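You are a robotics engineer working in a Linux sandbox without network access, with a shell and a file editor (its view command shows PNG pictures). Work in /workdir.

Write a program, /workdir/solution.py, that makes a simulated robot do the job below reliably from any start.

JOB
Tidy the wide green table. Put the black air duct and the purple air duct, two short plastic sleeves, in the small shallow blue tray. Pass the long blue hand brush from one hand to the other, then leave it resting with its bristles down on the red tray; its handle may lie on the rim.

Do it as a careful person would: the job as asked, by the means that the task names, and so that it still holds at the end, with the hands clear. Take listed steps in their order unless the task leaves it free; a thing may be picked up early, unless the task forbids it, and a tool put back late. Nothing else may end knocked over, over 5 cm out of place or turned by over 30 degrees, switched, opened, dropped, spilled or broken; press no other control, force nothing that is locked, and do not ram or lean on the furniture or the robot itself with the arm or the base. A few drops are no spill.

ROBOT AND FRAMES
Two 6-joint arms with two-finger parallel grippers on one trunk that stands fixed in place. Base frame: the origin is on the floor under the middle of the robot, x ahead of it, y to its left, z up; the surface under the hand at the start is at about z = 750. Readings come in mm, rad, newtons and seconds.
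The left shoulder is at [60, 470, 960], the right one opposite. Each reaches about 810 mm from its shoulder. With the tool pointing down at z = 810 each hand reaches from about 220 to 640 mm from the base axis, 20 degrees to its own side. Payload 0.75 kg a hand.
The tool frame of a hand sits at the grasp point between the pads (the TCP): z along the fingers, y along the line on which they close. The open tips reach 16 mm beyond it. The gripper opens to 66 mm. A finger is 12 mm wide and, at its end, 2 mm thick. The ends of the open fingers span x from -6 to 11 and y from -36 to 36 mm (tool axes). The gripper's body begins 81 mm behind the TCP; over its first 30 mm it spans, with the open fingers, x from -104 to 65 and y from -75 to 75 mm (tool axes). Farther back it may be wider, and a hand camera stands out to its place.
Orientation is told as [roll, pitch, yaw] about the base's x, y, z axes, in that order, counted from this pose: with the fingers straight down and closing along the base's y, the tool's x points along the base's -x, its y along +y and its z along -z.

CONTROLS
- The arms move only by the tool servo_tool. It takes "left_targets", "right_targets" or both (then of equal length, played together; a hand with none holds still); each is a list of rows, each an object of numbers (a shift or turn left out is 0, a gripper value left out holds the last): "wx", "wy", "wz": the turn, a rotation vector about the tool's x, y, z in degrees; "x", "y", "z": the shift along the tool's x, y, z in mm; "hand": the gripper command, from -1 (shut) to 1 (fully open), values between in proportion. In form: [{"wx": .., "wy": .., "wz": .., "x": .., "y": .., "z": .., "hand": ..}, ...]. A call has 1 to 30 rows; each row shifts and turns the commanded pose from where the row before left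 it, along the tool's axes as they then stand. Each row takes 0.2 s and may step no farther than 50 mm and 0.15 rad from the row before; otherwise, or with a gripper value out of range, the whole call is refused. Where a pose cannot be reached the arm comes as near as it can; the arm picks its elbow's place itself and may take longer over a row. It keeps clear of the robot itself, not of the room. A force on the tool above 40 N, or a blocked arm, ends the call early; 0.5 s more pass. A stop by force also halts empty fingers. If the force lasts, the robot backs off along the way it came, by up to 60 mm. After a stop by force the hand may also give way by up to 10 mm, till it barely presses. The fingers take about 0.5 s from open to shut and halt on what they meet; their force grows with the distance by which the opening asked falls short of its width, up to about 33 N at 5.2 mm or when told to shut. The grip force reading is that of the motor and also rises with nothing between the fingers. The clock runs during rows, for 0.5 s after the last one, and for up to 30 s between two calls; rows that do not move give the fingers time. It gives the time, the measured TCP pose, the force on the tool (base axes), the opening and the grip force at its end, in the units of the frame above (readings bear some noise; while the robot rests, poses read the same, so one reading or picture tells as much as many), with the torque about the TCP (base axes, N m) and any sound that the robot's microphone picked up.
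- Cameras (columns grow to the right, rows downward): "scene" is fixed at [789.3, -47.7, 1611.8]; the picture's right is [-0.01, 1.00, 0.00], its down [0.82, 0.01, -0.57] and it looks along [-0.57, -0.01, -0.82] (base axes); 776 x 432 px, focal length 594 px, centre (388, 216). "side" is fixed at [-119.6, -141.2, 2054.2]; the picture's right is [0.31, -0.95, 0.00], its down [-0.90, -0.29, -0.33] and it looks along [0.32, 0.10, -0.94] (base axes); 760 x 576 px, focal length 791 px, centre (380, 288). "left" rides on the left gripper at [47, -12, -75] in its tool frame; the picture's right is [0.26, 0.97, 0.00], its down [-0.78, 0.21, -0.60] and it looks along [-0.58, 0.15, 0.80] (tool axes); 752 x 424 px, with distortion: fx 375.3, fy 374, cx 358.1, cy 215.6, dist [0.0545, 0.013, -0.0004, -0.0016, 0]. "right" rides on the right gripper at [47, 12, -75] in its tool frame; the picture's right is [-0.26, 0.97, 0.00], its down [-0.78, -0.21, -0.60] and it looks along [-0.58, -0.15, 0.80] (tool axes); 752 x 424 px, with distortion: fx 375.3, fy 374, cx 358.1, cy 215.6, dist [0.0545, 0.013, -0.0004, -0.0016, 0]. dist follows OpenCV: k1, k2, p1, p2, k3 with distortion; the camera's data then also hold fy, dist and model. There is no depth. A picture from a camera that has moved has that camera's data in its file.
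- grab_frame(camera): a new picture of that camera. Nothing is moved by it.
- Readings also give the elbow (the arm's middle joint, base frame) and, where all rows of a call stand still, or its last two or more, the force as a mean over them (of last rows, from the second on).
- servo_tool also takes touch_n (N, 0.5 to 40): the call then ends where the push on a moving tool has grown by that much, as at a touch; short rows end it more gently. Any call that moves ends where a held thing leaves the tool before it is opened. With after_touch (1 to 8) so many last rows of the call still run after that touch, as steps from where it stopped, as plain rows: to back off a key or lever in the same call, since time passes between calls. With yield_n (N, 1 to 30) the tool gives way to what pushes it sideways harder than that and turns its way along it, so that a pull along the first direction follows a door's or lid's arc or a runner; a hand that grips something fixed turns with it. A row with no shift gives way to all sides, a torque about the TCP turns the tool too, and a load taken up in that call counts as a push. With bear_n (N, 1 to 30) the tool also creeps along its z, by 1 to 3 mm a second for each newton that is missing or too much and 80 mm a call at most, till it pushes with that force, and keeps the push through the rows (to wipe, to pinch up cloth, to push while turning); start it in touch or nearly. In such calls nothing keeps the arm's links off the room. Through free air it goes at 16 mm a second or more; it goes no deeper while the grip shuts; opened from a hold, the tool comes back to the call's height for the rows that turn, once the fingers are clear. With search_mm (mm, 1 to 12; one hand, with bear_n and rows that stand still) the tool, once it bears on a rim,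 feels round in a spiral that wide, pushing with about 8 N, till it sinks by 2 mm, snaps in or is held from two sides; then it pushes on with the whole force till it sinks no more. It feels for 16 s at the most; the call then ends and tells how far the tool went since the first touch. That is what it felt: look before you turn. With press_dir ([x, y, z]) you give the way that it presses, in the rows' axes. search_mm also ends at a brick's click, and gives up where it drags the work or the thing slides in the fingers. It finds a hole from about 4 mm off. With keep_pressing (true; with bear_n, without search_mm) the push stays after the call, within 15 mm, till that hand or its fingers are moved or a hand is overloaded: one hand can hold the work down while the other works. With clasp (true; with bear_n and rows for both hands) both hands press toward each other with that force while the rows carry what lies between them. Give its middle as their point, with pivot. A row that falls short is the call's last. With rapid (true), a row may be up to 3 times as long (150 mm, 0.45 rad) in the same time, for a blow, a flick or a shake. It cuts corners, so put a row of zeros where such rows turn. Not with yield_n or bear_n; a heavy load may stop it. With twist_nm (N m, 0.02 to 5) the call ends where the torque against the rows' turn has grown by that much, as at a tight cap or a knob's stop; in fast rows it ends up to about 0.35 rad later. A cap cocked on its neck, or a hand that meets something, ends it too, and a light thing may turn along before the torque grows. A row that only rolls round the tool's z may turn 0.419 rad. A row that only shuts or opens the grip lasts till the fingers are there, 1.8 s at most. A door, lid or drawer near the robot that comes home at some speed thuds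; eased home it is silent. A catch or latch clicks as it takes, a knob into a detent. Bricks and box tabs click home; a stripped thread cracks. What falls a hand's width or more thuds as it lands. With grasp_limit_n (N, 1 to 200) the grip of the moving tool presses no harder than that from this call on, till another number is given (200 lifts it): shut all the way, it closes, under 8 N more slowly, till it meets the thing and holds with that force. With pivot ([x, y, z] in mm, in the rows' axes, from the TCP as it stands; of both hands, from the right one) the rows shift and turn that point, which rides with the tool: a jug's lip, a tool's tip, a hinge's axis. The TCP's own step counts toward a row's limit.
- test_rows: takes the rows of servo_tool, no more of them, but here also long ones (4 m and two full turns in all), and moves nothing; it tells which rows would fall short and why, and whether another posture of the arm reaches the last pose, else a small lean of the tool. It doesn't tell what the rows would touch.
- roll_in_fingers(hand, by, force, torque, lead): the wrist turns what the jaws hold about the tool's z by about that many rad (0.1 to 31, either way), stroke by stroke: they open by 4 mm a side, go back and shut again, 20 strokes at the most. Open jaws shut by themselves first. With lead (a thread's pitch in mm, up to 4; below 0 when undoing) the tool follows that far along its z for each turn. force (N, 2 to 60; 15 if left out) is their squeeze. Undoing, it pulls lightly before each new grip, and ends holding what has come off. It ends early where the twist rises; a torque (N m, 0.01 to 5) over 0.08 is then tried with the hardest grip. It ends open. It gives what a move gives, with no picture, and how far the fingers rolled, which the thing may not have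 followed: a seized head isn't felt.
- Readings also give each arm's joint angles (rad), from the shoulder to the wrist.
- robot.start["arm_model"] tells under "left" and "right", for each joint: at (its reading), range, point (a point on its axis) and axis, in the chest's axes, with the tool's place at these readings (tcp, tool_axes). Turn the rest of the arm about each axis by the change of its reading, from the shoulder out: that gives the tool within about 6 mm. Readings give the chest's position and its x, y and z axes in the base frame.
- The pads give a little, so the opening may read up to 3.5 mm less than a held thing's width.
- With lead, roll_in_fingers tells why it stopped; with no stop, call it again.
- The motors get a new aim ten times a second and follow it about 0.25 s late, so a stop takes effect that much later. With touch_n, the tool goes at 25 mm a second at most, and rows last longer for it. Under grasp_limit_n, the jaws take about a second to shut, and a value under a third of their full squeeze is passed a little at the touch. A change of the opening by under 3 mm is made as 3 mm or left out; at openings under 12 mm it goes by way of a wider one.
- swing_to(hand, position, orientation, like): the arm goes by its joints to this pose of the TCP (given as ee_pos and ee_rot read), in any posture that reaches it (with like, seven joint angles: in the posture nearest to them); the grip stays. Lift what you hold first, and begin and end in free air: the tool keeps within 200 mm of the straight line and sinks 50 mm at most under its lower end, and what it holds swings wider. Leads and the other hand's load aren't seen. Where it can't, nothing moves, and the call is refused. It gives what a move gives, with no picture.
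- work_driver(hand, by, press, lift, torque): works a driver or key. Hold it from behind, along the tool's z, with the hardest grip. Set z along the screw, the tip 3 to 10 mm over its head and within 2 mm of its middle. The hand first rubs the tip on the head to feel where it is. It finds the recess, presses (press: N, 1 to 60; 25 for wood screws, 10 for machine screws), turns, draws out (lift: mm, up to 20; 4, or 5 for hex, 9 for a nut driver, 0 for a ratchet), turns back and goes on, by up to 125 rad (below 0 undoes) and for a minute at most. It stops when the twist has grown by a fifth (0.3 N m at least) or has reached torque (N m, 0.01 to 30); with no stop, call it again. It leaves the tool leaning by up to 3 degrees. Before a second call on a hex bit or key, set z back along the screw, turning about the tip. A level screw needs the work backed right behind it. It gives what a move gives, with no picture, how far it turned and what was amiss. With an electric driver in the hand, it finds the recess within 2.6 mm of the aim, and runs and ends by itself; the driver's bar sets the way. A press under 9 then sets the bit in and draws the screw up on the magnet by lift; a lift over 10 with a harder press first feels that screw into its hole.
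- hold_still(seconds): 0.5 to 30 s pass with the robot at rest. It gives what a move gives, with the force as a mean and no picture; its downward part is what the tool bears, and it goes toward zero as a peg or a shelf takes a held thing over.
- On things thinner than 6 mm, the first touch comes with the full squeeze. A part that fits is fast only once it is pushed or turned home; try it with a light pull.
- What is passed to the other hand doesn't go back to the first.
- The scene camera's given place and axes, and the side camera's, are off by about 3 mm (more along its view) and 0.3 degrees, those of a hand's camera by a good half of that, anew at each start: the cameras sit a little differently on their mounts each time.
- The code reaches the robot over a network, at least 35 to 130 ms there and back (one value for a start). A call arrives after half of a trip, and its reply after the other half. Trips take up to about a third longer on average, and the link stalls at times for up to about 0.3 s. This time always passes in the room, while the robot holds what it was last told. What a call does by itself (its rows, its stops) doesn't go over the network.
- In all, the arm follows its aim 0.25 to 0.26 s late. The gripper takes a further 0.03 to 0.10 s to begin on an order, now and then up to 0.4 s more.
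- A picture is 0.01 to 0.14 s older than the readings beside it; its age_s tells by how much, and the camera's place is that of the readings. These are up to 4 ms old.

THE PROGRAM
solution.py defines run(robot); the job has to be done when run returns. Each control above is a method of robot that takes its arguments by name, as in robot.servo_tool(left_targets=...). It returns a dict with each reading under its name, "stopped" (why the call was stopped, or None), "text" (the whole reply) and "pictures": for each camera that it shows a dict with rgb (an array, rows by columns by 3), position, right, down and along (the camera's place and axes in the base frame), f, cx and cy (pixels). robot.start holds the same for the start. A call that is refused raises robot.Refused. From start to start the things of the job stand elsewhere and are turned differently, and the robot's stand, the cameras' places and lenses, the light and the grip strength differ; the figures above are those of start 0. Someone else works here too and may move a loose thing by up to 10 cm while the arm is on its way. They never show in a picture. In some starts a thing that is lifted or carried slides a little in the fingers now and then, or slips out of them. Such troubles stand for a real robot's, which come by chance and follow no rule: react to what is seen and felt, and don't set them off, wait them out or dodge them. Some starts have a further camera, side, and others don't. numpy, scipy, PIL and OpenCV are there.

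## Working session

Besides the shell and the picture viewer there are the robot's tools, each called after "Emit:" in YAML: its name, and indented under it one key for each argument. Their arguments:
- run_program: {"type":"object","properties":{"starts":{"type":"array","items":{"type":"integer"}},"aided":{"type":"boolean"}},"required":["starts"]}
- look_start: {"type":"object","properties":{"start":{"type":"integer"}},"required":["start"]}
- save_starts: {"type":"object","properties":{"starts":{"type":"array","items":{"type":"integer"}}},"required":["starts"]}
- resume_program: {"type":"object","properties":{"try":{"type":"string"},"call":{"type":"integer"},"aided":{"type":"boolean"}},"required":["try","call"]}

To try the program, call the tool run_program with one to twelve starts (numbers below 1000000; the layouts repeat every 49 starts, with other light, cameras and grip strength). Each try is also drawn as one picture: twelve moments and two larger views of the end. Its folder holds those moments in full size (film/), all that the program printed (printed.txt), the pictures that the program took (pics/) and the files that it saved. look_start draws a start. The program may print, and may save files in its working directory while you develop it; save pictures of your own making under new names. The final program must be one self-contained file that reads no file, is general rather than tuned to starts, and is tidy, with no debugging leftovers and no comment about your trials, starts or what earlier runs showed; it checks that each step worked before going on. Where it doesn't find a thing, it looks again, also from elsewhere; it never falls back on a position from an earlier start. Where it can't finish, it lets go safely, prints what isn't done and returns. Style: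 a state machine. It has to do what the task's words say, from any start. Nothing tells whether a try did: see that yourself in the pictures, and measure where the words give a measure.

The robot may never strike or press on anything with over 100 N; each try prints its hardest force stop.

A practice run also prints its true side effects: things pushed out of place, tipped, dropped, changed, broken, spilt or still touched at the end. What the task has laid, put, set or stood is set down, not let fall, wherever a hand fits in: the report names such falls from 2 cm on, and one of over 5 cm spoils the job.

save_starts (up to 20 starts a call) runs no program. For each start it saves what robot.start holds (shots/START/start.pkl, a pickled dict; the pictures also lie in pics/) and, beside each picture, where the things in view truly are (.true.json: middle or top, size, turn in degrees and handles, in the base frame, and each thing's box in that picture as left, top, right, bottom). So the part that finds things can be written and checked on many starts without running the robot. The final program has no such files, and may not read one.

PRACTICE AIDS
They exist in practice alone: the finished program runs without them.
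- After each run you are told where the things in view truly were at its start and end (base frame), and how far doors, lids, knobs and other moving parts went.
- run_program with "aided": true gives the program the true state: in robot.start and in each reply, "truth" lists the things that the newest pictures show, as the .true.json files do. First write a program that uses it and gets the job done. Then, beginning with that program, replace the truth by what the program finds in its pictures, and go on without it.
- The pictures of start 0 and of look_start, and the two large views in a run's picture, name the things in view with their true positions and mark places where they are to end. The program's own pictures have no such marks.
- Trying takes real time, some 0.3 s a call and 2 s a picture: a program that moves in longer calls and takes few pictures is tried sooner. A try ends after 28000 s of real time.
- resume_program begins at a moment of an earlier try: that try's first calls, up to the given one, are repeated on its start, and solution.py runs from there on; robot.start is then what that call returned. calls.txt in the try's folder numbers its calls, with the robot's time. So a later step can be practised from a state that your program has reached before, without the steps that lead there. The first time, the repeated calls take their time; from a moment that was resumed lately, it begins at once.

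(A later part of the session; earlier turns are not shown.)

Emit:
run_program:
  starts: [3531,3535,3539,3543,3547,3551,3552,3553,3555,3556,3558,3559]
  aided: true

```text
start 3531: the program ran to its end; ended at 181 s after 121 calls; force stops 0; side effects: none; picture: runs/045_start3531/film.png
truly, at the start (base frame, mm): air duct middle [285.0, 62.0, 763.0], turned 133.0 degrees; blue tray middle [358.0, 197.0, 764.0], turned -4.0 degrees; air duct middle [384.0, 0.0, 763.0], turned 125.0 degrees; hand brush middle [247.0, -194.0, 789.0], turned 85.0 degrees; red reject tray middle [375.0, -200.0, 785.0], turned -90.0 degrees; fan power button middle [470.0, -64.0, 773.0], slid to -0.0 (shut 0.0, open 2.0); fan housing middle [489.0, -70.0, 774.0], turned -95.0 degrees; trim ring middle [500.0, -308.0, 816.0], turned -90.0 degrees; air duct middle [500.0, -306.0, 799.0], turned -90.0 degrees; impeller middle [500.0, -306.0, 797.0], turned -90.0 degrees; fan power button middle [476.0, 195.0, 773.0], slid to -0.0 (shut 0.0, open 2.0); battery cell middle [495.0, 147.0, 768.0], turned -90.0 degrees; impeller middle [555.0, -160.0, 757.0], turned -90.0 degrees; fan housing middle [495.0, 191.0, 774.0], turned -90.0 degrees; motor shaft middle [572.0, -5.0, 780.0], turned to 0.0 degrees (shut 0.0, open 360.0); hand fan middle [500.0, -360.0, 774.0], turned -90.0 degrees
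truly, at the end (base frame, mm): air duct middle [391.0, 194.0, 767.0], turned 129.0 degrees; blue tray middle [358.0, 197.0, 764.0], turned -4.0 degrees; air duct middle [324.0, 199.0, 767.0], turned 92.0 degrees; hand brush middle [383.0, -239.0, 802.0], turned 106.0 degrees; red reject tray middle [375.0, -200.0, 785.0], turned -90.0 degrees; trim ring middle [500.0, -308.0, 816.0], turned -90.0 degrees; fan power button middle [481.0, -356.0, 773.0], slid to -0.0 (shut 0.0, open 2.0); handle cover middle [500.0, -397.0, 781.0], turned -90.0 degrees; air duct middle [500.0, -306.0, 799.0], turned -90.0 degrees; impeller middle [500.0, -306.0, 797.0], turned -90.0 degrees; hand fan middle [500.0, -360.0, 774.0], turned -90.0 degrees; handle cover middle [498.0, 336.0, 760.0], turned -6.0 degrees; motor core middle [500.0, -303.0, 772.0], turned -90.0 degrees; handle cover middle [504.0, 338.0, 757.0], turned 7.0 degrees; handle cover middle [501.0, 336.0, 754.0], turned -3.0 degrees; handle cover middle [498.0, 338.0, 751.0], turned 4.0 degrees
truly, parts that move: fan power button slides from 0 (shut) to 2 (open) mm: -0 at the start, -0 to -0 on the way, -0 at the end; motor shaft turns from 0 (shut) to 360 (open) degrees: 0 at the start, 0 to 0 on the way, 0 at the end; cell spring slides from 0 (shut) to 3 (open) mm: 1.3 at the start, -0 to 1.3 on the way, 1.3 at the end
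surv insp appr pick stow veri appr pick appr pick stow veri appr pick pres(r6r11F) take lay(l-97f40F) veri chec
The job is done.

start 3535: the program ran to its end; ended at 140 s after 118 calls; force stops 0; side effects: none; picture: runs/045_start3535/film.png
truly, at the start (base frame, mm): air duct middle [479.0, 91.0, 763.0], turned -75.0 degrees; blue tray middle [456.0, 197.0, 764.0], turned 172.0 degrees; air duct middle [476.0, 2.0, 763.0], turned 154.0 degrees; hand brush middle [301.0, -128.0, 789.0], turned -86.0 degrees; red reject tray middle [475.0, -200.0, 785.0], turned -90.0 degrees; fan power button middle [576.0, 195.0, 773.0], slid to -0.0 (shut 0.0, open 2.0); battery cell middle [595.0, 147.0, 768.0], turned -90.0 degrees; fan housing middle [595.0, 190.0, 774.0], turned -90.0 degrees; fan housing middle [589.0, -70.0, 774.0], turned -95.0 degrees; motor lead middle [624.0, 261.0, 789.0]; air duct middle [670.0, 150.0, 763.0], turned -90.0 degrees; motor shaft middle [672.0, -5.0, 780.0], turned to 0.0 degrees (shut 0.0, open 360.0); motor core middle [672.0, -5.0, 764.0], turned -90.0 degrees; impeller middle [672.0, 255.0, 789.0], turned -90.0 degrees; handle cover middle [598.0, 336.0, 760.0], turned -6.0 degrees; handle cover middle [601.0, 336.0, 754.0], turned -3.0 degrees
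truly, at the end (base frame, mm): air duct middle [488.0, 191.0, 767.0], turned -100.0 degrees; blue tray middle [454.0, 197.0, 764.0], turned 172.0 degrees; air duct middle [422.0, 200.0, 767.0], turned 103.0 degrees; hand brush middle [478.0, -156.0, 803.0], turned -91.0 degrees; red reject tray middle [475.0, -200.0, 785.0], turned -90.0 degrees; fan power button middle [581.0, -356.0, 773.0], slid to -0.0 (shut 0.0, open 2.0); trim ring middle [600.0, -309.0, 816.0], turned -90.0 degrees; handle cover middle [600.0, -397.0, 781.0], turned -90.0 degrees; air duct middle [600.0, -306.0, 799.0], turned -90.0 degrees; impeller middle [600.0, -306.0, 797.0], turned -90.0 degrees; hand fan middle [600.0, -361.0, 774.0], turned -90.0 degrees; motor core middle [600.0, -303.0, 772.0], turned -90.0 degrees; handle cover middle [598.0, 336.0, 760.0], turned -6.0 degrees; handle cover middle [604.0, 338.0, 757.0], turned 7.0 degrees; handle cover middle [601.0, 336.0, 754.0], turned -3.0 degrees; fan housing middle [595.0, 190.0, 774.0], turned -90.0 degrees
truly, parts that move: fan power button slides from 0 (shut) to 2 (open) mm: -0 at the start, -0 to -0 on the way, -0 at the end; motor shaft turns from 0 (shut) to 360 (open) degrees: 0 at the start, 0 to 0 on the way, 0 at the end; cell spring slides from 0 (shut) to 3 (open) mm: 1.3 at the start, -0 to 1.3 on the way, -0 at the end
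surv insp appr pick stow veri appr pick stow veri appr pick pres(l41r30N) take lay(r-56f30F) veri chec
The job is done.

start 3539: the program ran to its end; ended at 169 s after 132 calls; force stops 0; side effects: none; picture: runs/045_start3539/film.png
truly, at the start (base frame, mm): air duct middle [263.0, -33.0, 763.0], turned -64.0 degrees; blue tray middle [395.0, 291.0, 764.0], turned 59.0 degrees; air duct middle [401.0, 54.0, 763.0], turned -146.0 degrees; hand brush middle [264.0, -277.0, 789.0], turned 79.0 degrees; red reject tray middle [425.0, -200.0, 785.0], turned -90.0 degrees; fan power button middle [526.0, 195.0, 773.0], slid to -0.0 (shut 0.0, open 2.0); battery cell middle [545.0, 147.0, 768.0], turned -90.0 degrees; fan housing middle [545.0, 190.0, 774.0], turned -90.0 degrees; motor lead middle [574.0, 261.0, 789.0]; fan power button middle [520.0, -65.0, 773.0], slid to -0.0 (shut 0.0, open 2.0); fan housing middle [539.0, -70.0, 774.0], turned -95.0 degrees; cell spring middle [533.0, -146.0, 764.0], slid to -0.0 (shut 0.0, open 3.0); air duct middle [620.0, 150.0, 763.0], turned -90.0 degrees; trim ring middle [550.0, -309.0, 816.0], turned -90.0 degrees; impeller middle [622.0, 255.0, 789.0], turned -90.0 degrees; handle cover middle [548.0, 336.0, 760.0], turned -6.0 degrees
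truly, at the end (base frame, mm): air duct middle [412.0, 316.0, 767.0], turned -22.0 degrees; blue tray middle [392.0, 286.0, 764.0], turned 58.0 degrees; air duct middle [375.0, 261.0, 767.0], turned -148.0 degrees; hand brush middle [398.0, -163.0, 802.0], turned -91.0 degrees; red reject tray middle [425.0, -200.0, 785.0], turned -90.0 degrees; trim ring middle [550.0, -309.0, 816.0], turned -90.0 degrees; fan power button middle [531.0, -356.0, 773.0], slid to -0.0 (shut 0.0, open 2.0); handle cover middle [550.0, -397.0, 781.0], turned -90.0 degrees; air duct middle [550.0, -306.0, 799.0], turned -90.0 degrees; impeller middle [550.0, -306.0, 797.0], turned -90.0 degrees; hand fan middle [550.0, -361.0, 774.0], turned -90.0 degrees; handle cover middle [548.0, 336.0, 760.0], turned -6.0 degrees; handle cover middle [554.0, 338.0, 757.0], turned 7.0 degrees; handle cover middle [548.0, 338.0, 751.0], turned 4.0 degrees; fan housing middle [545.0, 190.0, 774.0], turned -90.0 degrees; fan power button middle [625.0, -356.0, 773.0], slid to -0.0 (shut 0.0, open 2.0)
truly, parts that move: fan power button slides from 0 (shut) to 2 (open) mm: -0 at the start, -0 to -0 on the way, -0 at the end; cell spring slides from 0 (shut) to 3 (open) mm: -0 at the start, -0 to -0 on the way, -0 at the end; motor shaft turns from 0 (shut) to 360 (open) degrees: 0 at the start, 0 to 0 on the way, 0 at the end
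surv insp appr pick stow veri appr pick stow veri appr pick pres(r-56f10F) take lay(l55r43N) veri chec
[ 65  71.3] TRAY blue tray [-3,-5,0]
[110 139.4] SLID brush [2,-2,0] [1,16,-0]
The job is done.

start 3543: the program ran to its end; ended at 167 s after 125 calls; force stops 0; side effects: none; picture: runs/045_start3543/film.png
truly, at the start (base frame, mm): air duct middle [244.0, 69.0, 763.0], turned -17.0 degrees; blue tray middle [338.0, 261.0, 764.0], turned 108.0 degrees; air duct middle [361.0, 108.0, 763.0], turned -9.0 degrees; hand brush middle [223.0, -248.0, 789.0], turned 81.0 degrees; red reject tray middle [375.0, -200.0, 785.0], turned -90.0 degrees; fan power button middle [476.0, 195.0, 773.0], slid to -0.0 (shut 0.0, open 2.0); battery cell middle [495.0, 147.0, 768.0], turned -90.0 degrees; fan housing middle [495.0, 190.0, 774.0], turned -90.0 degrees; cell spring middle [495.0, 113.0, 763.0], slid to 1.3 (shut 0.0, open 3.0); motor lead middle [524.0, 261.0, 789.0]; air duct middle [570.0, 150.0, 763.0], turned -90.0 degrees; impeller middle [572.0, 255.0, 789.0], turned -90.0 degrees; motor core middle [572.0, 255.0, 764.0], turned -90.0 degrees; handle cover middle [498.0, 336.0, 760.0], turned -6.0 degrees; fan power button middle [470.0, -65.0, 773.0], slid to -0.0 (shut 0.0, open 2.0); motor shaft middle [572.0, -5.0, 780.0], turned to 0.0 degrees (shut 0.0, open 360.0)
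truly, at the end (base frame, mm): air duct middle [349.0, 229.0, 767.0], turned 0.0 degrees; blue tray middle [338.0, 260.0, 764.0], turned 108.0 degrees; air duct middle [331.0, 292.0, 767.0], turned 93.0 degrees; hand brush middle [346.0, -158.0, 802.0], turned -83.0 degrees; red reject tray middle [375.0, -200.0, 785.0], turned -90.0 degrees; trim ring middle [500.0, -308.0, 816.0], turned -90.0 degrees; fan power button middle [481.0, -356.0, 773.0], slid to -0.0 (shut 0.0, open 2.0); handle cover middle [500.0, -397.0, 781.0], turned -90.0 degrees; air duct middle [500.0, -306.0, 799.0], turned -90.0 degrees; impeller middle [500.0, -306.0, 797.0], turned -90.0 degrees; hand fan middle [500.0, -361.0, 774.0], turned -90.0 degrees; motor core middle [500.0, -303.0, 772.0], turned -90.0 degrees; handle cover middle [498.0, 336.0, 760.0], turned -6.0 degrees; handle cover middle [504.0, 338.0, 757.0], turned 7.0 degrees; handle cover middle [501.0, 336.0, 754.0], turned -3.0 degrees; handle cover middle [498.0, 338.0, 751.0], turned 4.0 degrees
truly, parts that move: fan power button slides from 0 (shut) to 2 (open) mm: -0 at the start, -0 to -0 on the way, -0 at the end; cell spring slides from 0 (shut) to 3 (open) mm: 1.3 at the start, 1.3 to 1.3 on the way, 1.3 at the end; motor shaft turns from 0 (shut) to 360 (open) degrees: 0 at the start, 0 to 0 on the way, 0 at the end
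surv insp appr pick appr pick stow veri appr pick stow veri appr pick pres(r-76f10F) take lay(l49r38N) veri chec
The job is done.

start 3547: the program ran to its end; ended at 175 s after 133 calls; force stops 0; side effects: none; picture: runs/045_start3547/film.png
truly, at the start (base frame, mm): air duct middle [347.0, 0.0, 763.0], turned 102.0 degrees; blue tray middle [386.0, 233.0, 764.0], turned 179.0 degrees; air duct middle [454.0, -5.0, 763.0], turned -6.0 degrees; hand brush middle [275.0, -262.0, 789.0], turned -87.0 degrees; red reject tray middle [425.0, -250.0, 785.0], turned -90.0 degrees; fan power button middle [526.0, 145.0, 773.0], slid to -0.0 (shut 0.0, open 2.0); trim ring middle [550.0, -358.0, 816.0], turned -90.0 degrees; battery cell middle [545.0, 97.0, 768.0], turned -90.0 degrees; cell spring middle [545.0, 63.0, 763.0], slid to 1.3 (shut 0.0, open 3.0); fan housing middle [545.0, 141.0, 774.0], turned -90.0 degrees; air duct middle [550.0, -356.0, 799.0], turned -90.0 degrees; impeller middle [550.0, -356.0, 797.0], turned -90.0 degrees; motor core middle [550.0, -353.0, 772.0], turned -90.0 degrees; motor lead middle [573.0, 211.0, 789.0]; fan power button middle [531.0, -406.0, 773.0], slid to -0.0 (shut 0.0, open 2.0); hand fan middle [550.0, -410.0, 774.0], turned -90.0 degrees
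truly, at the end (base frame, mm): air duct middle [421.0, 230.0, 767.0], turned 116.0 degrees; blue tray middle [388.0, 232.0, 764.0], turned 179.0 degrees; air duct middle [353.0, 236.0, 767.0], turned 111.0 degrees; hand brush middle [426.0, -204.0, 803.0], turned -89.0 degrees; red reject tray middle [425.0, -250.0, 785.0], turned -90.0 degrees; trim ring middle [550.0, -358.0, 816.0], turned -90.0 degrees; fan power button middle [531.0, -406.0, 773.0], slid to -0.0 (shut 0.0, open 2.0); air duct middle [550.0, -356.0, 799.0], turned -90.0 degrees; impeller middle [550.0, -356.0, 797.0], turned -90.0 degrees; handle cover middle [550.0, -447.0, 781.0], turned -90.0 degrees; hand fan middle [550.0, -410.0, 774.0], turned -90.0 degrees; handle cover middle [548.0, 286.0, 760.0], turned -6.0 degrees; handle cover middle [554.0, 288.0, 757.0], turned 7.0 degrees; handle cover middle [551.0, 286.0, 754.0], turned -3.0 degrees; trim ring middle [645.0, -358.0, 816.0], turned -90.0 degrees; fan power button middle [625.0, -406.0, 773.0], slid to -0.0 (shut 0.0, open 2.0)
truly, parts that move: fan power button slides from 0 (shut) to 2 (open) mm: -0 at the start, -0 to -0 on the way, -0 at the end; cell spring slides from 0 (shut) to 3 (open) mm: 1.3 at the start, -0 to 1.3 on the way, -0 at the end; motor shaft turns from 0 (shut) to 360 (open) degrees: 0 at the start, 0 to 0 on the way, 0 at the end
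surv insp appr pick stow veri appr pick appr pick stow veri appr pick pres(l55r43Nr-26) pres(l-56f10F) take lay(r-56f10F) veri chec
[ 39  52.4] MISS left 26.0 8.3
The job is done.

start 3551: the program ran to its end; ended at 155 s after 122 calls; force stops 0; side effects: none; picture: runs/045_start3551/film.png
truly, at the start (base frame, mm): air duct middle [393.0, 99.0, 763.0], turned -90.0 degrees; blue tray middle [485.0, 274.0, 764.0], turned -86.0 degrees; air duct middle [480.0, 36.0, 763.0], turned -70.0 degrees; hand brush middle [355.0, -126.0, 789.0], turned -84.0 degrees; red reject tray middle [525.0, -150.0, 785.0], turned -90.0 degrees; fan power button middle [620.0, -15.0, 773.0], slid to -0.0 (shut 0.0, open 2.0); fan housing middle [639.0, -20.0, 774.0], turned -95.0 degrees; trim ring middle [650.0, -259.0, 816.0], turned -90.0 degrees; air duct middle [650.0, -256.0, 799.0], turned -90.0 degrees; impeller middle [650.0, -256.0, 797.0], turned -90.0 degrees; fan power button middle [626.0, 245.0, 773.0], slid to -0.0 (shut 0.0, open 2.0); battery cell middle [645.0, 197.0, 768.0], turned -90.0 degrees; impeller middle [705.0, -110.0, 757.0], turned -90.0 degrees; hand fan middle [650.0, -311.0, 774.0], turned -90.0 degrees
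truly, at the end (base frame, mm): air duct middle [487.0, 307.0, 767.0], turned 34.0 degrees; blue tray middle [487.0, 273.0, 764.0], turned -86.0 degrees; air duct middle [490.0, 242.0, 767.0], turned -21.0 degrees; hand brush middle [520.0, -110.0, 802.0], turned -89.0 degrees; red reject tray middle [525.0, -150.0, 785.0], turned -90.0 degrees; fan power button middle [631.0, -306.0, 773.0], slid to -0.0 (shut 0.0, open 2.0); handle cover middle [650.0, -347.0, 781.0], turned -90.0 degrees; trim ring middle [650.0, -259.0, 816.0], turned -90.0 degrees; handle cover middle [648.0, 386.0, 760.0], turned -6.0 degrees; handle cover middle [648.0, 388.0, 751.0], turned 4.0 degrees; handle cover middle [651.0, 386.0, 754.0], turned -3.0 degrees; handle cover middle [654.0, 388.0, 757.0], turned 7.0 degrees; hand fan middle [650.0, -311.0, 774.0], turned -90.0 degrees; air duct middle [650.0, -256.0, 799.0], turned -90.0 degrees; impeller middle [650.0, -256.0, 797.0], turned -90.0 degrees; fan housing middle [645.0, 240.0, 774.0], turned -90.0 degrees
truly, parts that move: fan power button slides from 0 (shut) to 2 (open) mm: -0 at the start, -0 to -0 on the way, -0 at the end; motor shaft turns from 0 (shut) to 360 (open) degrees: 0 at the start, 0 to 0 on the way, 0 at the end; cell spring slides from 0 (shut) to 3 (open) mm: 1.3 at the start, 1.3 to 1.3 on the way, 1.3 at the end
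surv insp appr pick appr pick stow veri appr pick stow veri appr pick pres(l49r38N) take lay(r-56f30F) veri chec
The job is done.

start 3552: the program ran to its end; ended at 166 s after 115 calls; force stops 0; side effects: none; picture: runs/045_start3552/film.png
truly, at the start (base frame, mm): air duct middle [373.0, 114.0, 763.0], turned 148.0 degrees; blue tray middle [327.0, 292.0, 764.0], turned -33.0 degrees; air duct middle [376.0, -15.0, 763.0], turned -113.0 degrees; hand brush middle [227.0, -109.0, 789.0], turned -90.0 degrees; red reject tray middle [375.0, -200.0, 785.0], turned -90.0 degrees; fan power button middle [476.0, 195.0, 773.0], slid to -0.0 (shut 0.0, open 2.0); fan housing middle [495.0, 191.0, 774.0], turned -90.0 degrees; motor lead middle [523.0, 261.0, 789.0]; fan power button middle [470.0, -64.0, 773.0], slid to -0.0 (shut 0.0, open 2.0); battery cell middle [495.0, 147.0, 768.0], turned -90.0 degrees; cell spring middle [483.0, -146.0, 764.0], slid to -0.0 (shut 0.0, open 3.0); fan housing middle [489.0, -70.0, 774.0], turned -95.0 degrees; impeller middle [572.0, 255.0, 789.0], turned -90.0 degrees; trim ring middle [500.0, -308.0, 816.0], turned -90.0 degrees; handle cover middle [498.0, 336.0, 760.0], turned -6.0 degrees; air duct middle [500.0, -306.0, 799.0], turned -90.0 degrees
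truly, at the end (base frame, mm): air duct middle [356.0, 275.0, 767.0], turned -141.0 degrees; blue tray middle [327.0, 292.0, 764.0], turned -33.0 degrees; air duct middle [301.0, 309.0, 767.0], turned 18.0 degrees; hand brush middle [371.0, -152.0, 803.0], turned -89.0 degrees; red reject tray middle [375.0, -200.0, 785.0], turned -90.0 degrees; trim ring middle [500.0, -308.0, 816.0], turned -90.0 degrees; fan power button middle [481.0, -356.0, 773.0], slid to -0.0 (shut 0.0, open 2.0); handle cover middle [500.0, -397.0, 781.0], turned -90.0 degrees; air duct middle [500.0, -306.0, 799.0], turned -90.0 degrees; impeller middle [500.0, -306.0, 797.0], turned -90.0 degrees; hand fan middle [500.0, -360.0, 774.0], turned -90.0 degrees; motor core middle [500.0, -303.0, 772.0], turned -90.0 degrees; handle cover middle [498.0, 336.0, 760.0], turned -6.0 degrees; handle cover middle [504.0, 338.0, 757.0], turned 7.0 degrees; handle cover middle [501.0, 336.0, 754.0], turned -3.0 degrees; handle cover middle [498.0, 338.0, 751.0], turned 4.0 degrees
truly, parts that move: fan power button slides from 0 (shut) to 2 (open) mm: -0 at the start, -0 to -0 on the way, -0 at the end; cell spring slides from 0 (shut) to 3 (open) mm: -0 at the start, -0 to 1.3 on the way, -0 at the end; motor shaft turns from 0 (shut) to 360 (open) degrees: 0 at the start, 0 to 0 on the way, 0 at the end
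surv insp appr pick stow veri appr pick stow veri appr pick pres(l49r38Nr15) take lay(r-56f20F) veri chec
The job is done.

start 3553: the program ran to its end; ended at 183 s after 122 calls; force stops 0; side effects: none; picture: runs/045_start3553/film.png
truly, at the start (base frame, mm): air duct middle [268.0, 261.0, 763.0], turned 9.0 degrees; blue tray middle [380.0, 280.0, 764.0], turned -90.0 degrees; air duct middle [279.0, 140.0, 763.0], turned -153.0 degrees; hand brush middle [260.0, -89.0, 789.0], turned -90.0 degrees; red reject tray middle [375.0, -150.0, 785.0], turned -90.0 degrees; motor lead middle [523.0, 311.0, 789.0]; fan power button middle [476.0, 245.0, 773.0], slid to -0.0 (shut 0.0, open 2.0); handle cover middle [498.0, 386.0, 760.0], turned -6.0 degrees; fan housing middle [495.0, 241.0, 774.0], turned -90.0 degrees; handle cover middle [504.0, 388.0, 757.0], turned 7.0 degrees; handle cover middle [501.0, 386.0, 754.0], turned -3.0 degrees; impeller middle [572.0, 305.0, 789.0], turned -90.0 degrees; handle cover middle [498.0, 388.0, 751.0], turned 4.0 degrees; motor core middle [572.0, 305.0, 764.0], turned -90.0 degrees; battery cell middle [495.0, 197.0, 768.0], turned -90.0 degrees; fan power button middle [470.0, -14.0, 773.0], slid to -0.0 (shut 0.0, open 2.0)
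truly, at the end (base frame, mm): air duct middle [379.0, 313.0, 767.0], turned 84.0 degrees; blue tray middle [376.0, 284.0, 764.0], turned -92.0 degrees; air duct middle [376.0, 251.0, 767.0], turned -140.0 degrees; hand brush middle [380.0, -100.0, 803.0], turned -91.0 degrees; red reject tray middle [377.0, -151.0, 785.0], turned -91.0 degrees; handle cover middle [500.0, -347.0, 781.0], turned -90.0 degrees; trim ring middle [500.0, -258.0, 816.0], turned -90.0 degrees; handle cover middle [498.0, 386.0, 760.0], turned -6.0 degrees; handle cover middle [504.0, 388.0, 757.0], turned 7.0 degrees; hand fan middle [500.0, -310.0, 774.0], turned -90.0 degrees; handle cover middle [501.0, 386.0, 754.0], turned -3.0 degrees; handle cover middle [498.0, 388.0, 751.0], turned 4.0 degrees; air duct middle [500.0, -256.0, 799.0], turned -90.0 degrees; impeller middle [500.0, -256.0, 797.0], turned -90.0 degrees; fan housing middle [495.0, 241.0, 774.0], turned -90.0 degrees; impeller middle [572.0, 305.0, 789.0], turned -90.0 degrees
truly, parts that move: fan power button slides from 0 (shut) to 2 (open) mm: -0 at the start, -0 to -0 on the way, -0 at the end; cell spring slides from 0 (shut) to 3 (open) mm: 1.3 at the start, -0 to 1.3 on the way, -0 at the end; motor shaft turns from 0 (shut) to 360 (open) degrees: 0 at the start, 0 to 0 on the way, 0 at the end
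surv insp appr pick stow veri appr pick stow veri appr appr pick pres(l41r30Nr-15) take lay(r-56f30F) veri chec
[ 30  34.8] TRAY blue tray [-1,5,0]
The job is done.

start 3555: the program ran to its end; ended at 162 s after 127 calls; force stops 0; side effects: none; picture: runs/045_start3555/film.png
truly, at the start (base frame, mm): air duct middle [323.0, -1.0, 763.0], turned 92.0 degrees; blue tray middle [304.0, 260.0, 764.0], turned -29.0 degrees; air duct middle [440.0, 17.0, 763.0], turned -1.0 degrees; hand brush middle [265.0, -263.0, 789.0], turned 78.0 degrees; red reject tray middle [425.0, -200.0, 785.0], turned -90.0 degrees; fan power button middle [526.0, 195.0, 773.0], slid to -0.0 (shut 0.0, open 2.0); battery cell middle [545.0, 147.0, 768.0], turned -90.0 degrees; fan housing middle [545.0, 190.0, 774.0], turned -90.0 degrees; fan housing middle [539.0, -70.0, 774.0], turned -95.0 degrees; trim ring middle [550.0, -309.0, 816.0], turned -90.0 degrees; cell spring middle [533.0, -146.0, 764.0], slid to -0.0 (shut 0.0, open 3.0); air duct middle [620.0, 150.0, 763.0], turned -90.0 degrees; air duct middle [550.0, -306.0, 799.0], turned -90.0 degrees; motor shaft middle [622.0, -5.0, 780.0], turned to 0.0 degrees (shut 0.0, open 360.0); impeller middle [550.0, -306.0, 797.0], turned -90.0 degrees; impeller middle [622.0, 255.0, 789.0], turned -90.0 degrees
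truly, at the end (base frame, mm): air duct middle [345.0, 244.0, 767.0], turned 172.0 degrees; blue tray middle [303.0, 259.0, 764.0], turned -29.0 degrees; air duct middle [278.0, 269.0, 767.0], turned -74.0 degrees; hand brush middle [400.0, -159.0, 802.0], turned -81.0 degrees; red reject tray middle [425.0, -199.0, 785.0], turned -90.0 degrees; trim ring middle [550.0, -309.0, 816.0], turned -90.0 degrees; fan power button middle [531.0, -356.0, 773.0], slid to -0.0 (shut 0.0, open 2.0); handle cover middle [550.0, -397.0, 781.0], turned -90.0 degrees; air duct middle [550.0, -306.0, 799.0], turned -90.0 degrees; impeller middle [550.0, -306.0, 797.0], turned -90.0 degrees; hand fan middle [550.0, -361.0, 774.0], turned -90.0 degrees; handle cover middle [548.0, 336.0, 760.0], turned -6.0 degrees; handle cover middle [554.0, 338.0, 757.0], turned 7.0 degrees; fan housing middle [545.0, 190.0, 774.0], turned -90.0 degrees; fan power button middle [625.0, -356.0, 773.0], slid to -0.0 (shut 0.0, open 2.0); trim ring middle [645.0, -308.0, 816.0], turned -90.0 degrees
truly, parts that move: fan power button slides from 0 (shut) to 2 (open) mm: -0 at the start, -0 to -0 on the way, -0 at the end; cell spring slides from 0 (shut) to 3 (open) mm: -0 at the start, -0 to 1.3 on the way, -0 at the end; motor shaft turns from 0 (shut) to 360 (open) degrees: 0 at the start, 0 to 0 on the way, 0 at the end
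surv insp appr pick stow veri appr pick stow veri appr pick pres(r-56f10F) take lay(l55r43N) veri chec
[ 12  19.9] MISS left 26.0 6.3
The job is done.

start 3556: the program ran to its end; ended at 166 s after 127 calls; force stops 0; side effects: none; picture: runs/045_start3556/film.png
truly, at the start (base frame, mm): air duct middle [395.0, 77.0, 763.0], turned -72.0 degrees; blue tray middle [355.0, 215.0, 764.0], turned 170.0 degrees; air duct middle [472.0, -23.0, 763.0], turned -151.0 degrees; hand brush middle [308.0, -177.0, 789.0], turned 94.0 degrees; red reject tray middle [475.0, -200.0, 785.0], turned -90.0 degrees; fan power button middle [570.0, -64.0, 773.0], slid to -0.0 (shut 0.0, open 2.0); cell spring middle [583.0, -146.0, 764.0], slid to -0.0 (shut 0.0, open 3.0); fan housing middle [589.0, -70.0, 774.0], turned -95.0 degrees; fan power button middle [576.0, 195.0, 773.0], slid to -0.0 (shut 0.0, open 2.0); trim ring middle [600.0, -308.0, 816.0], turned -90.0 degrees; air duct middle [600.0, -306.0, 799.0], turned -90.0 degrees; impeller middle [600.0, -306.0, 797.0], turned -90.0 degrees; battery cell middle [595.0, 147.0, 768.0], turned -90.0 degrees; fan housing middle [595.0, 191.0, 774.0], turned -90.0 degrees; impeller middle [655.0, -160.0, 757.0], turned -90.0 degrees; motor lead middle [623.0, 261.0, 789.0]
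truly, at the end (base frame, mm): air duct middle [392.0, 207.0, 767.0], turned -98.0 degrees; blue tray middle [356.0, 215.0, 764.0], turned 170.0 degrees; air duct middle [323.0, 219.0, 767.0], turned 136.0 degrees; hand brush middle [475.0, -245.0, 803.0], turned 90.0 degrees; red reject tray middle [475.0, -200.0, 785.0], turned -90.0 degrees; fan power button middle [581.0, -356.0, 773.0], slid to -0.0 (shut 0.0, open 2.0); trim ring middle [600.0, -308.0, 816.0], turned -90.0 degrees; handle cover middle [600.0, -397.0, 781.0], turned -90.0 degrees; air duct middle [600.0, -306.0, 799.0], turned -90.0 degrees; impeller middle [600.0, -306.0, 797.0], turned -90.0 degrees; hand fan middle [600.0, -360.0, 774.0], turned -90.0 degrees; handle cover middle [598.0, 336.0, 760.0], turned -6.0 degrees; handle cover middle [598.0, 338.0, 751.0], turned 4.0 degrees; handle cover middle [604.0, 338.0, 757.0], turned 7.0 degrees; handle cover middle [601.0, 336.0, 754.0], turned -3.0 degrees; motor lead middle [623.0, 261.0, 789.0]
truly, parts that move: fan power button slides from 0 (shut) to 2 (open) mm: -0 at the start, -0 to -0 on the way, -0 at the end; cell spring slides from 0 (shut) to 3 (open) mm: -0 at the start, -0 to 1.3 on the way, -0 at the end; motor shaft turns from 0 (shut) to 360 (open) degrees: 0 at the start, 0 to 0 on the way, 0 at the end
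surv insp appr pick stow veri appr pick appr pick stow veri appr pick pres(l-77f40F) take lay(r6r22F) veri chec
The job is done.

start 3558: the program ran to its end; ended at 170 s after 124 calls; force stops 0; side effects: none; picture: runs/045_start3558/film.png
truly, at the start (base frame, mm): air duct middle [434.0, 122.0, 763.0], turned 36.0 degrees; blue tray middle [457.0, 232.0, 764.0], turned -168.0 degrees; air duct middle [476.0, 4.0, 763.0], turned 1.0 degrees; hand brush middle [316.0, -95.0, 789.0], turned -77.0 degrees; red reject tray middle [475.0, -200.0, 785.0], turned -90.0 degrees; fan power button middle [570.0, -65.0, 773.0], slid to -0.0 (shut 0.0, open 2.0); cell spring middle [583.0, -146.0, 764.0], slid to -0.0 (shut 0.0, open 3.0); fan housing middle [589.0, -70.0, 774.0], turned -95.0 degrees; trim ring middle [600.0, -309.0, 816.0], turned -90.0 degrees; air duct middle [600.0, -306.0, 799.0], turned -90.0 degrees; impeller middle [600.0, -306.0, 797.0], turned -90.0 degrees; impeller middle [655.0, -160.0, 757.0], turned -90.0 degrees; motor shaft middle [672.0, -5.0, 780.0], turned to 0.0 degrees (shut 0.0, open 360.0); motor core middle [672.0, -5.0, 764.0], turned -90.0 degrees; air duct middle [692.0, -85.0, 763.0], turned -90.0 degrees; hand fan middle [600.0, -361.0, 774.0], turned -90.0 degrees
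truly, at the end (base frame, mm): air duct middle [492.0, 237.0, 767.0], turned 34.0 degrees; blue tray middle [459.0, 230.0, 764.0], turned -168.0 degrees; air duct middle [426.0, 225.0, 767.0], turned 163.0 degrees; hand brush middle [476.0, -152.0, 803.0], turned -90.0 degrees; red reject tray middle [475.0, -200.0, 785.0], turned -90.0 degrees; fan power button middle [581.0, -356.0, 773.0], slid to -0.0 (shut 0.0, open 2.0); trim ring middle [600.0, -309.0, 816.0], turned -90.0 degrees; handle cover middle [600.0, -397.0, 781.0], turned -90.0 degrees; air duct middle [600.0, -306.0, 799.0], turned -90.0 degrees; impeller middle [600.0, -306.0, 797.0], turned -90.0 degrees; hand fan middle [600.0, -361.0, 774.0], turned -90.0 degrees; handle cover middle [598.0, 336.0, 760.0], turned -6.0 degrees; handle cover middle [604.0, 338.0, 757.0], turned 7.0 degrees; motor lead middle [624.0, 261.0, 789.0]; fan housing middle [595.0, 190.0, 774.0], turned -90.0 degrees; fan power button middle [675.0, -356.0, 773.0], slid to -0.0 (shut 0.0, open 2.0)
truly, parts that move: fan power button slides from 0 (shut) to 2 (open) mm: -0 at the start, -0 to -0 on the way, -0 at the end; cell spring slides from 0 (shut) to 3 (open) mm: -0 at the start, -0 to 1.3 on the way, -0 at the end; motor shaft turns from 0 (shut) to 360 (open) degrees: 0 at the start, 0 to 0 on the way, 0 at the end
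surv insp appr pick stow veri appr pick stow veri appr pick appr pick pres(l41r30N) take lay(r-56f30F) veri chec
[ 68  93.7] MISS left 26.0 7.4
The job is done.

start 3559: the program ran to its end; ended at 171 s after 127 calls; force stops 0; side effects: none; picture: runs/045_start3559/film.png
truly, at the start (base frame, mm): air duct middle [235.0, 83.0, 763.0], turned -101.0 degrees; blue tray middle [291.0, 233.0, 764.0], turned -159.0 degrees; air duct middle [362.0, -30.0, 763.0], turned -88.0 degrees; hand brush middle [230.0, -259.0, 789.0], turned -95.0 degrees; red reject tray middle [375.0, -250.0, 785.0], turned -90.0 degrees; trim ring middle [500.0, -358.0, 816.0], turned -90.0 degrees; air duct middle [500.0, -356.0, 799.0], turned -90.0 degrees; impeller middle [500.0, -356.0, 797.0], turned -90.0 degrees; fan power button middle [476.0, 145.0, 773.0], slid to -0.0 (shut 0.0, open 2.0); battery cell middle [495.0, 97.0, 768.0], turned -90.0 degrees; fan housing middle [495.0, 140.0, 774.0], turned -90.0 degrees; fan housing middle [489.0, -120.0, 774.0], turned -95.0 degrees; fan power button middle [481.0, -406.0, 773.0], slid to -0.0 (shut 0.0, open 2.0); hand fan middle [500.0, -411.0, 774.0], turned -90.0 degrees; trim ring middle [595.0, -358.0, 816.0], turned -90.0 degrees; impeller middle [555.0, -210.0, 757.0], turned -90.0 degrees
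truly, at the end (base frame, mm): air duct middle [260.0, 221.0, 767.0], turned -108.0 degrees; blue tray middle [293.0, 233.0, 764.0], turned -159.0 degrees; air duct middle [320.0, 244.0, 767.0], turned 81.0 degrees; hand brush middle [342.0, -186.0, 804.0], turned -75.0 degrees; red reject tray middle [375.0, -250.0, 785.0], turned -90.0 degrees; trim ring middle [500.0, -358.0, 816.0], turned -90.0 degrees; air duct middle [500.0, -356.0, 799.0], turned -90.0 degrees; impeller middle [500.0, -356.0, 797.0], turned -90.0 degrees; fan power button middle [481.0, -406.0, 773.0], slid to -0.0 (shut 0.0, open 2.0); handle cover middle [500.0, -447.0, 781.0], turned -90.0 degrees; hand fan middle [500.0, -411.0, 774.0], turned -90.0 degrees; motor core middle [500.0, -353.0, 772.0], turned -90.0 degrees; handle cover middle [498.0, 286.0, 760.0], turned -6.0 degrees; handle cover middle [504.0, 288.0, 757.0], turned 7.0 degrees; handle cover middle [498.0, 288.0, 751.0], turned 4.0 degrees; trim ring middle [595.0, -358.0, 816.0], turned -90.0 degrees
truly, parts that move: fan power button slides from 0 (shut) to 2 (open) mm: -0 at the start, -0 to -0 on the way, -0 at the end; motor shaft turns from 0 (shut) to 360 (open) degrees: 0 at the start, 0 to 0 on the way, 0 at the end; cell spring slides from 0 (shut) to 3 (open) mm: 1.3 at the start, 1.3 to 1.3 on the way, 1.3 at the end
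surv insp appr pick stow veri appr pick stow veri appr pick pres(r-36r0N) take lay(l55r43N) veri chec
The job is done.
```

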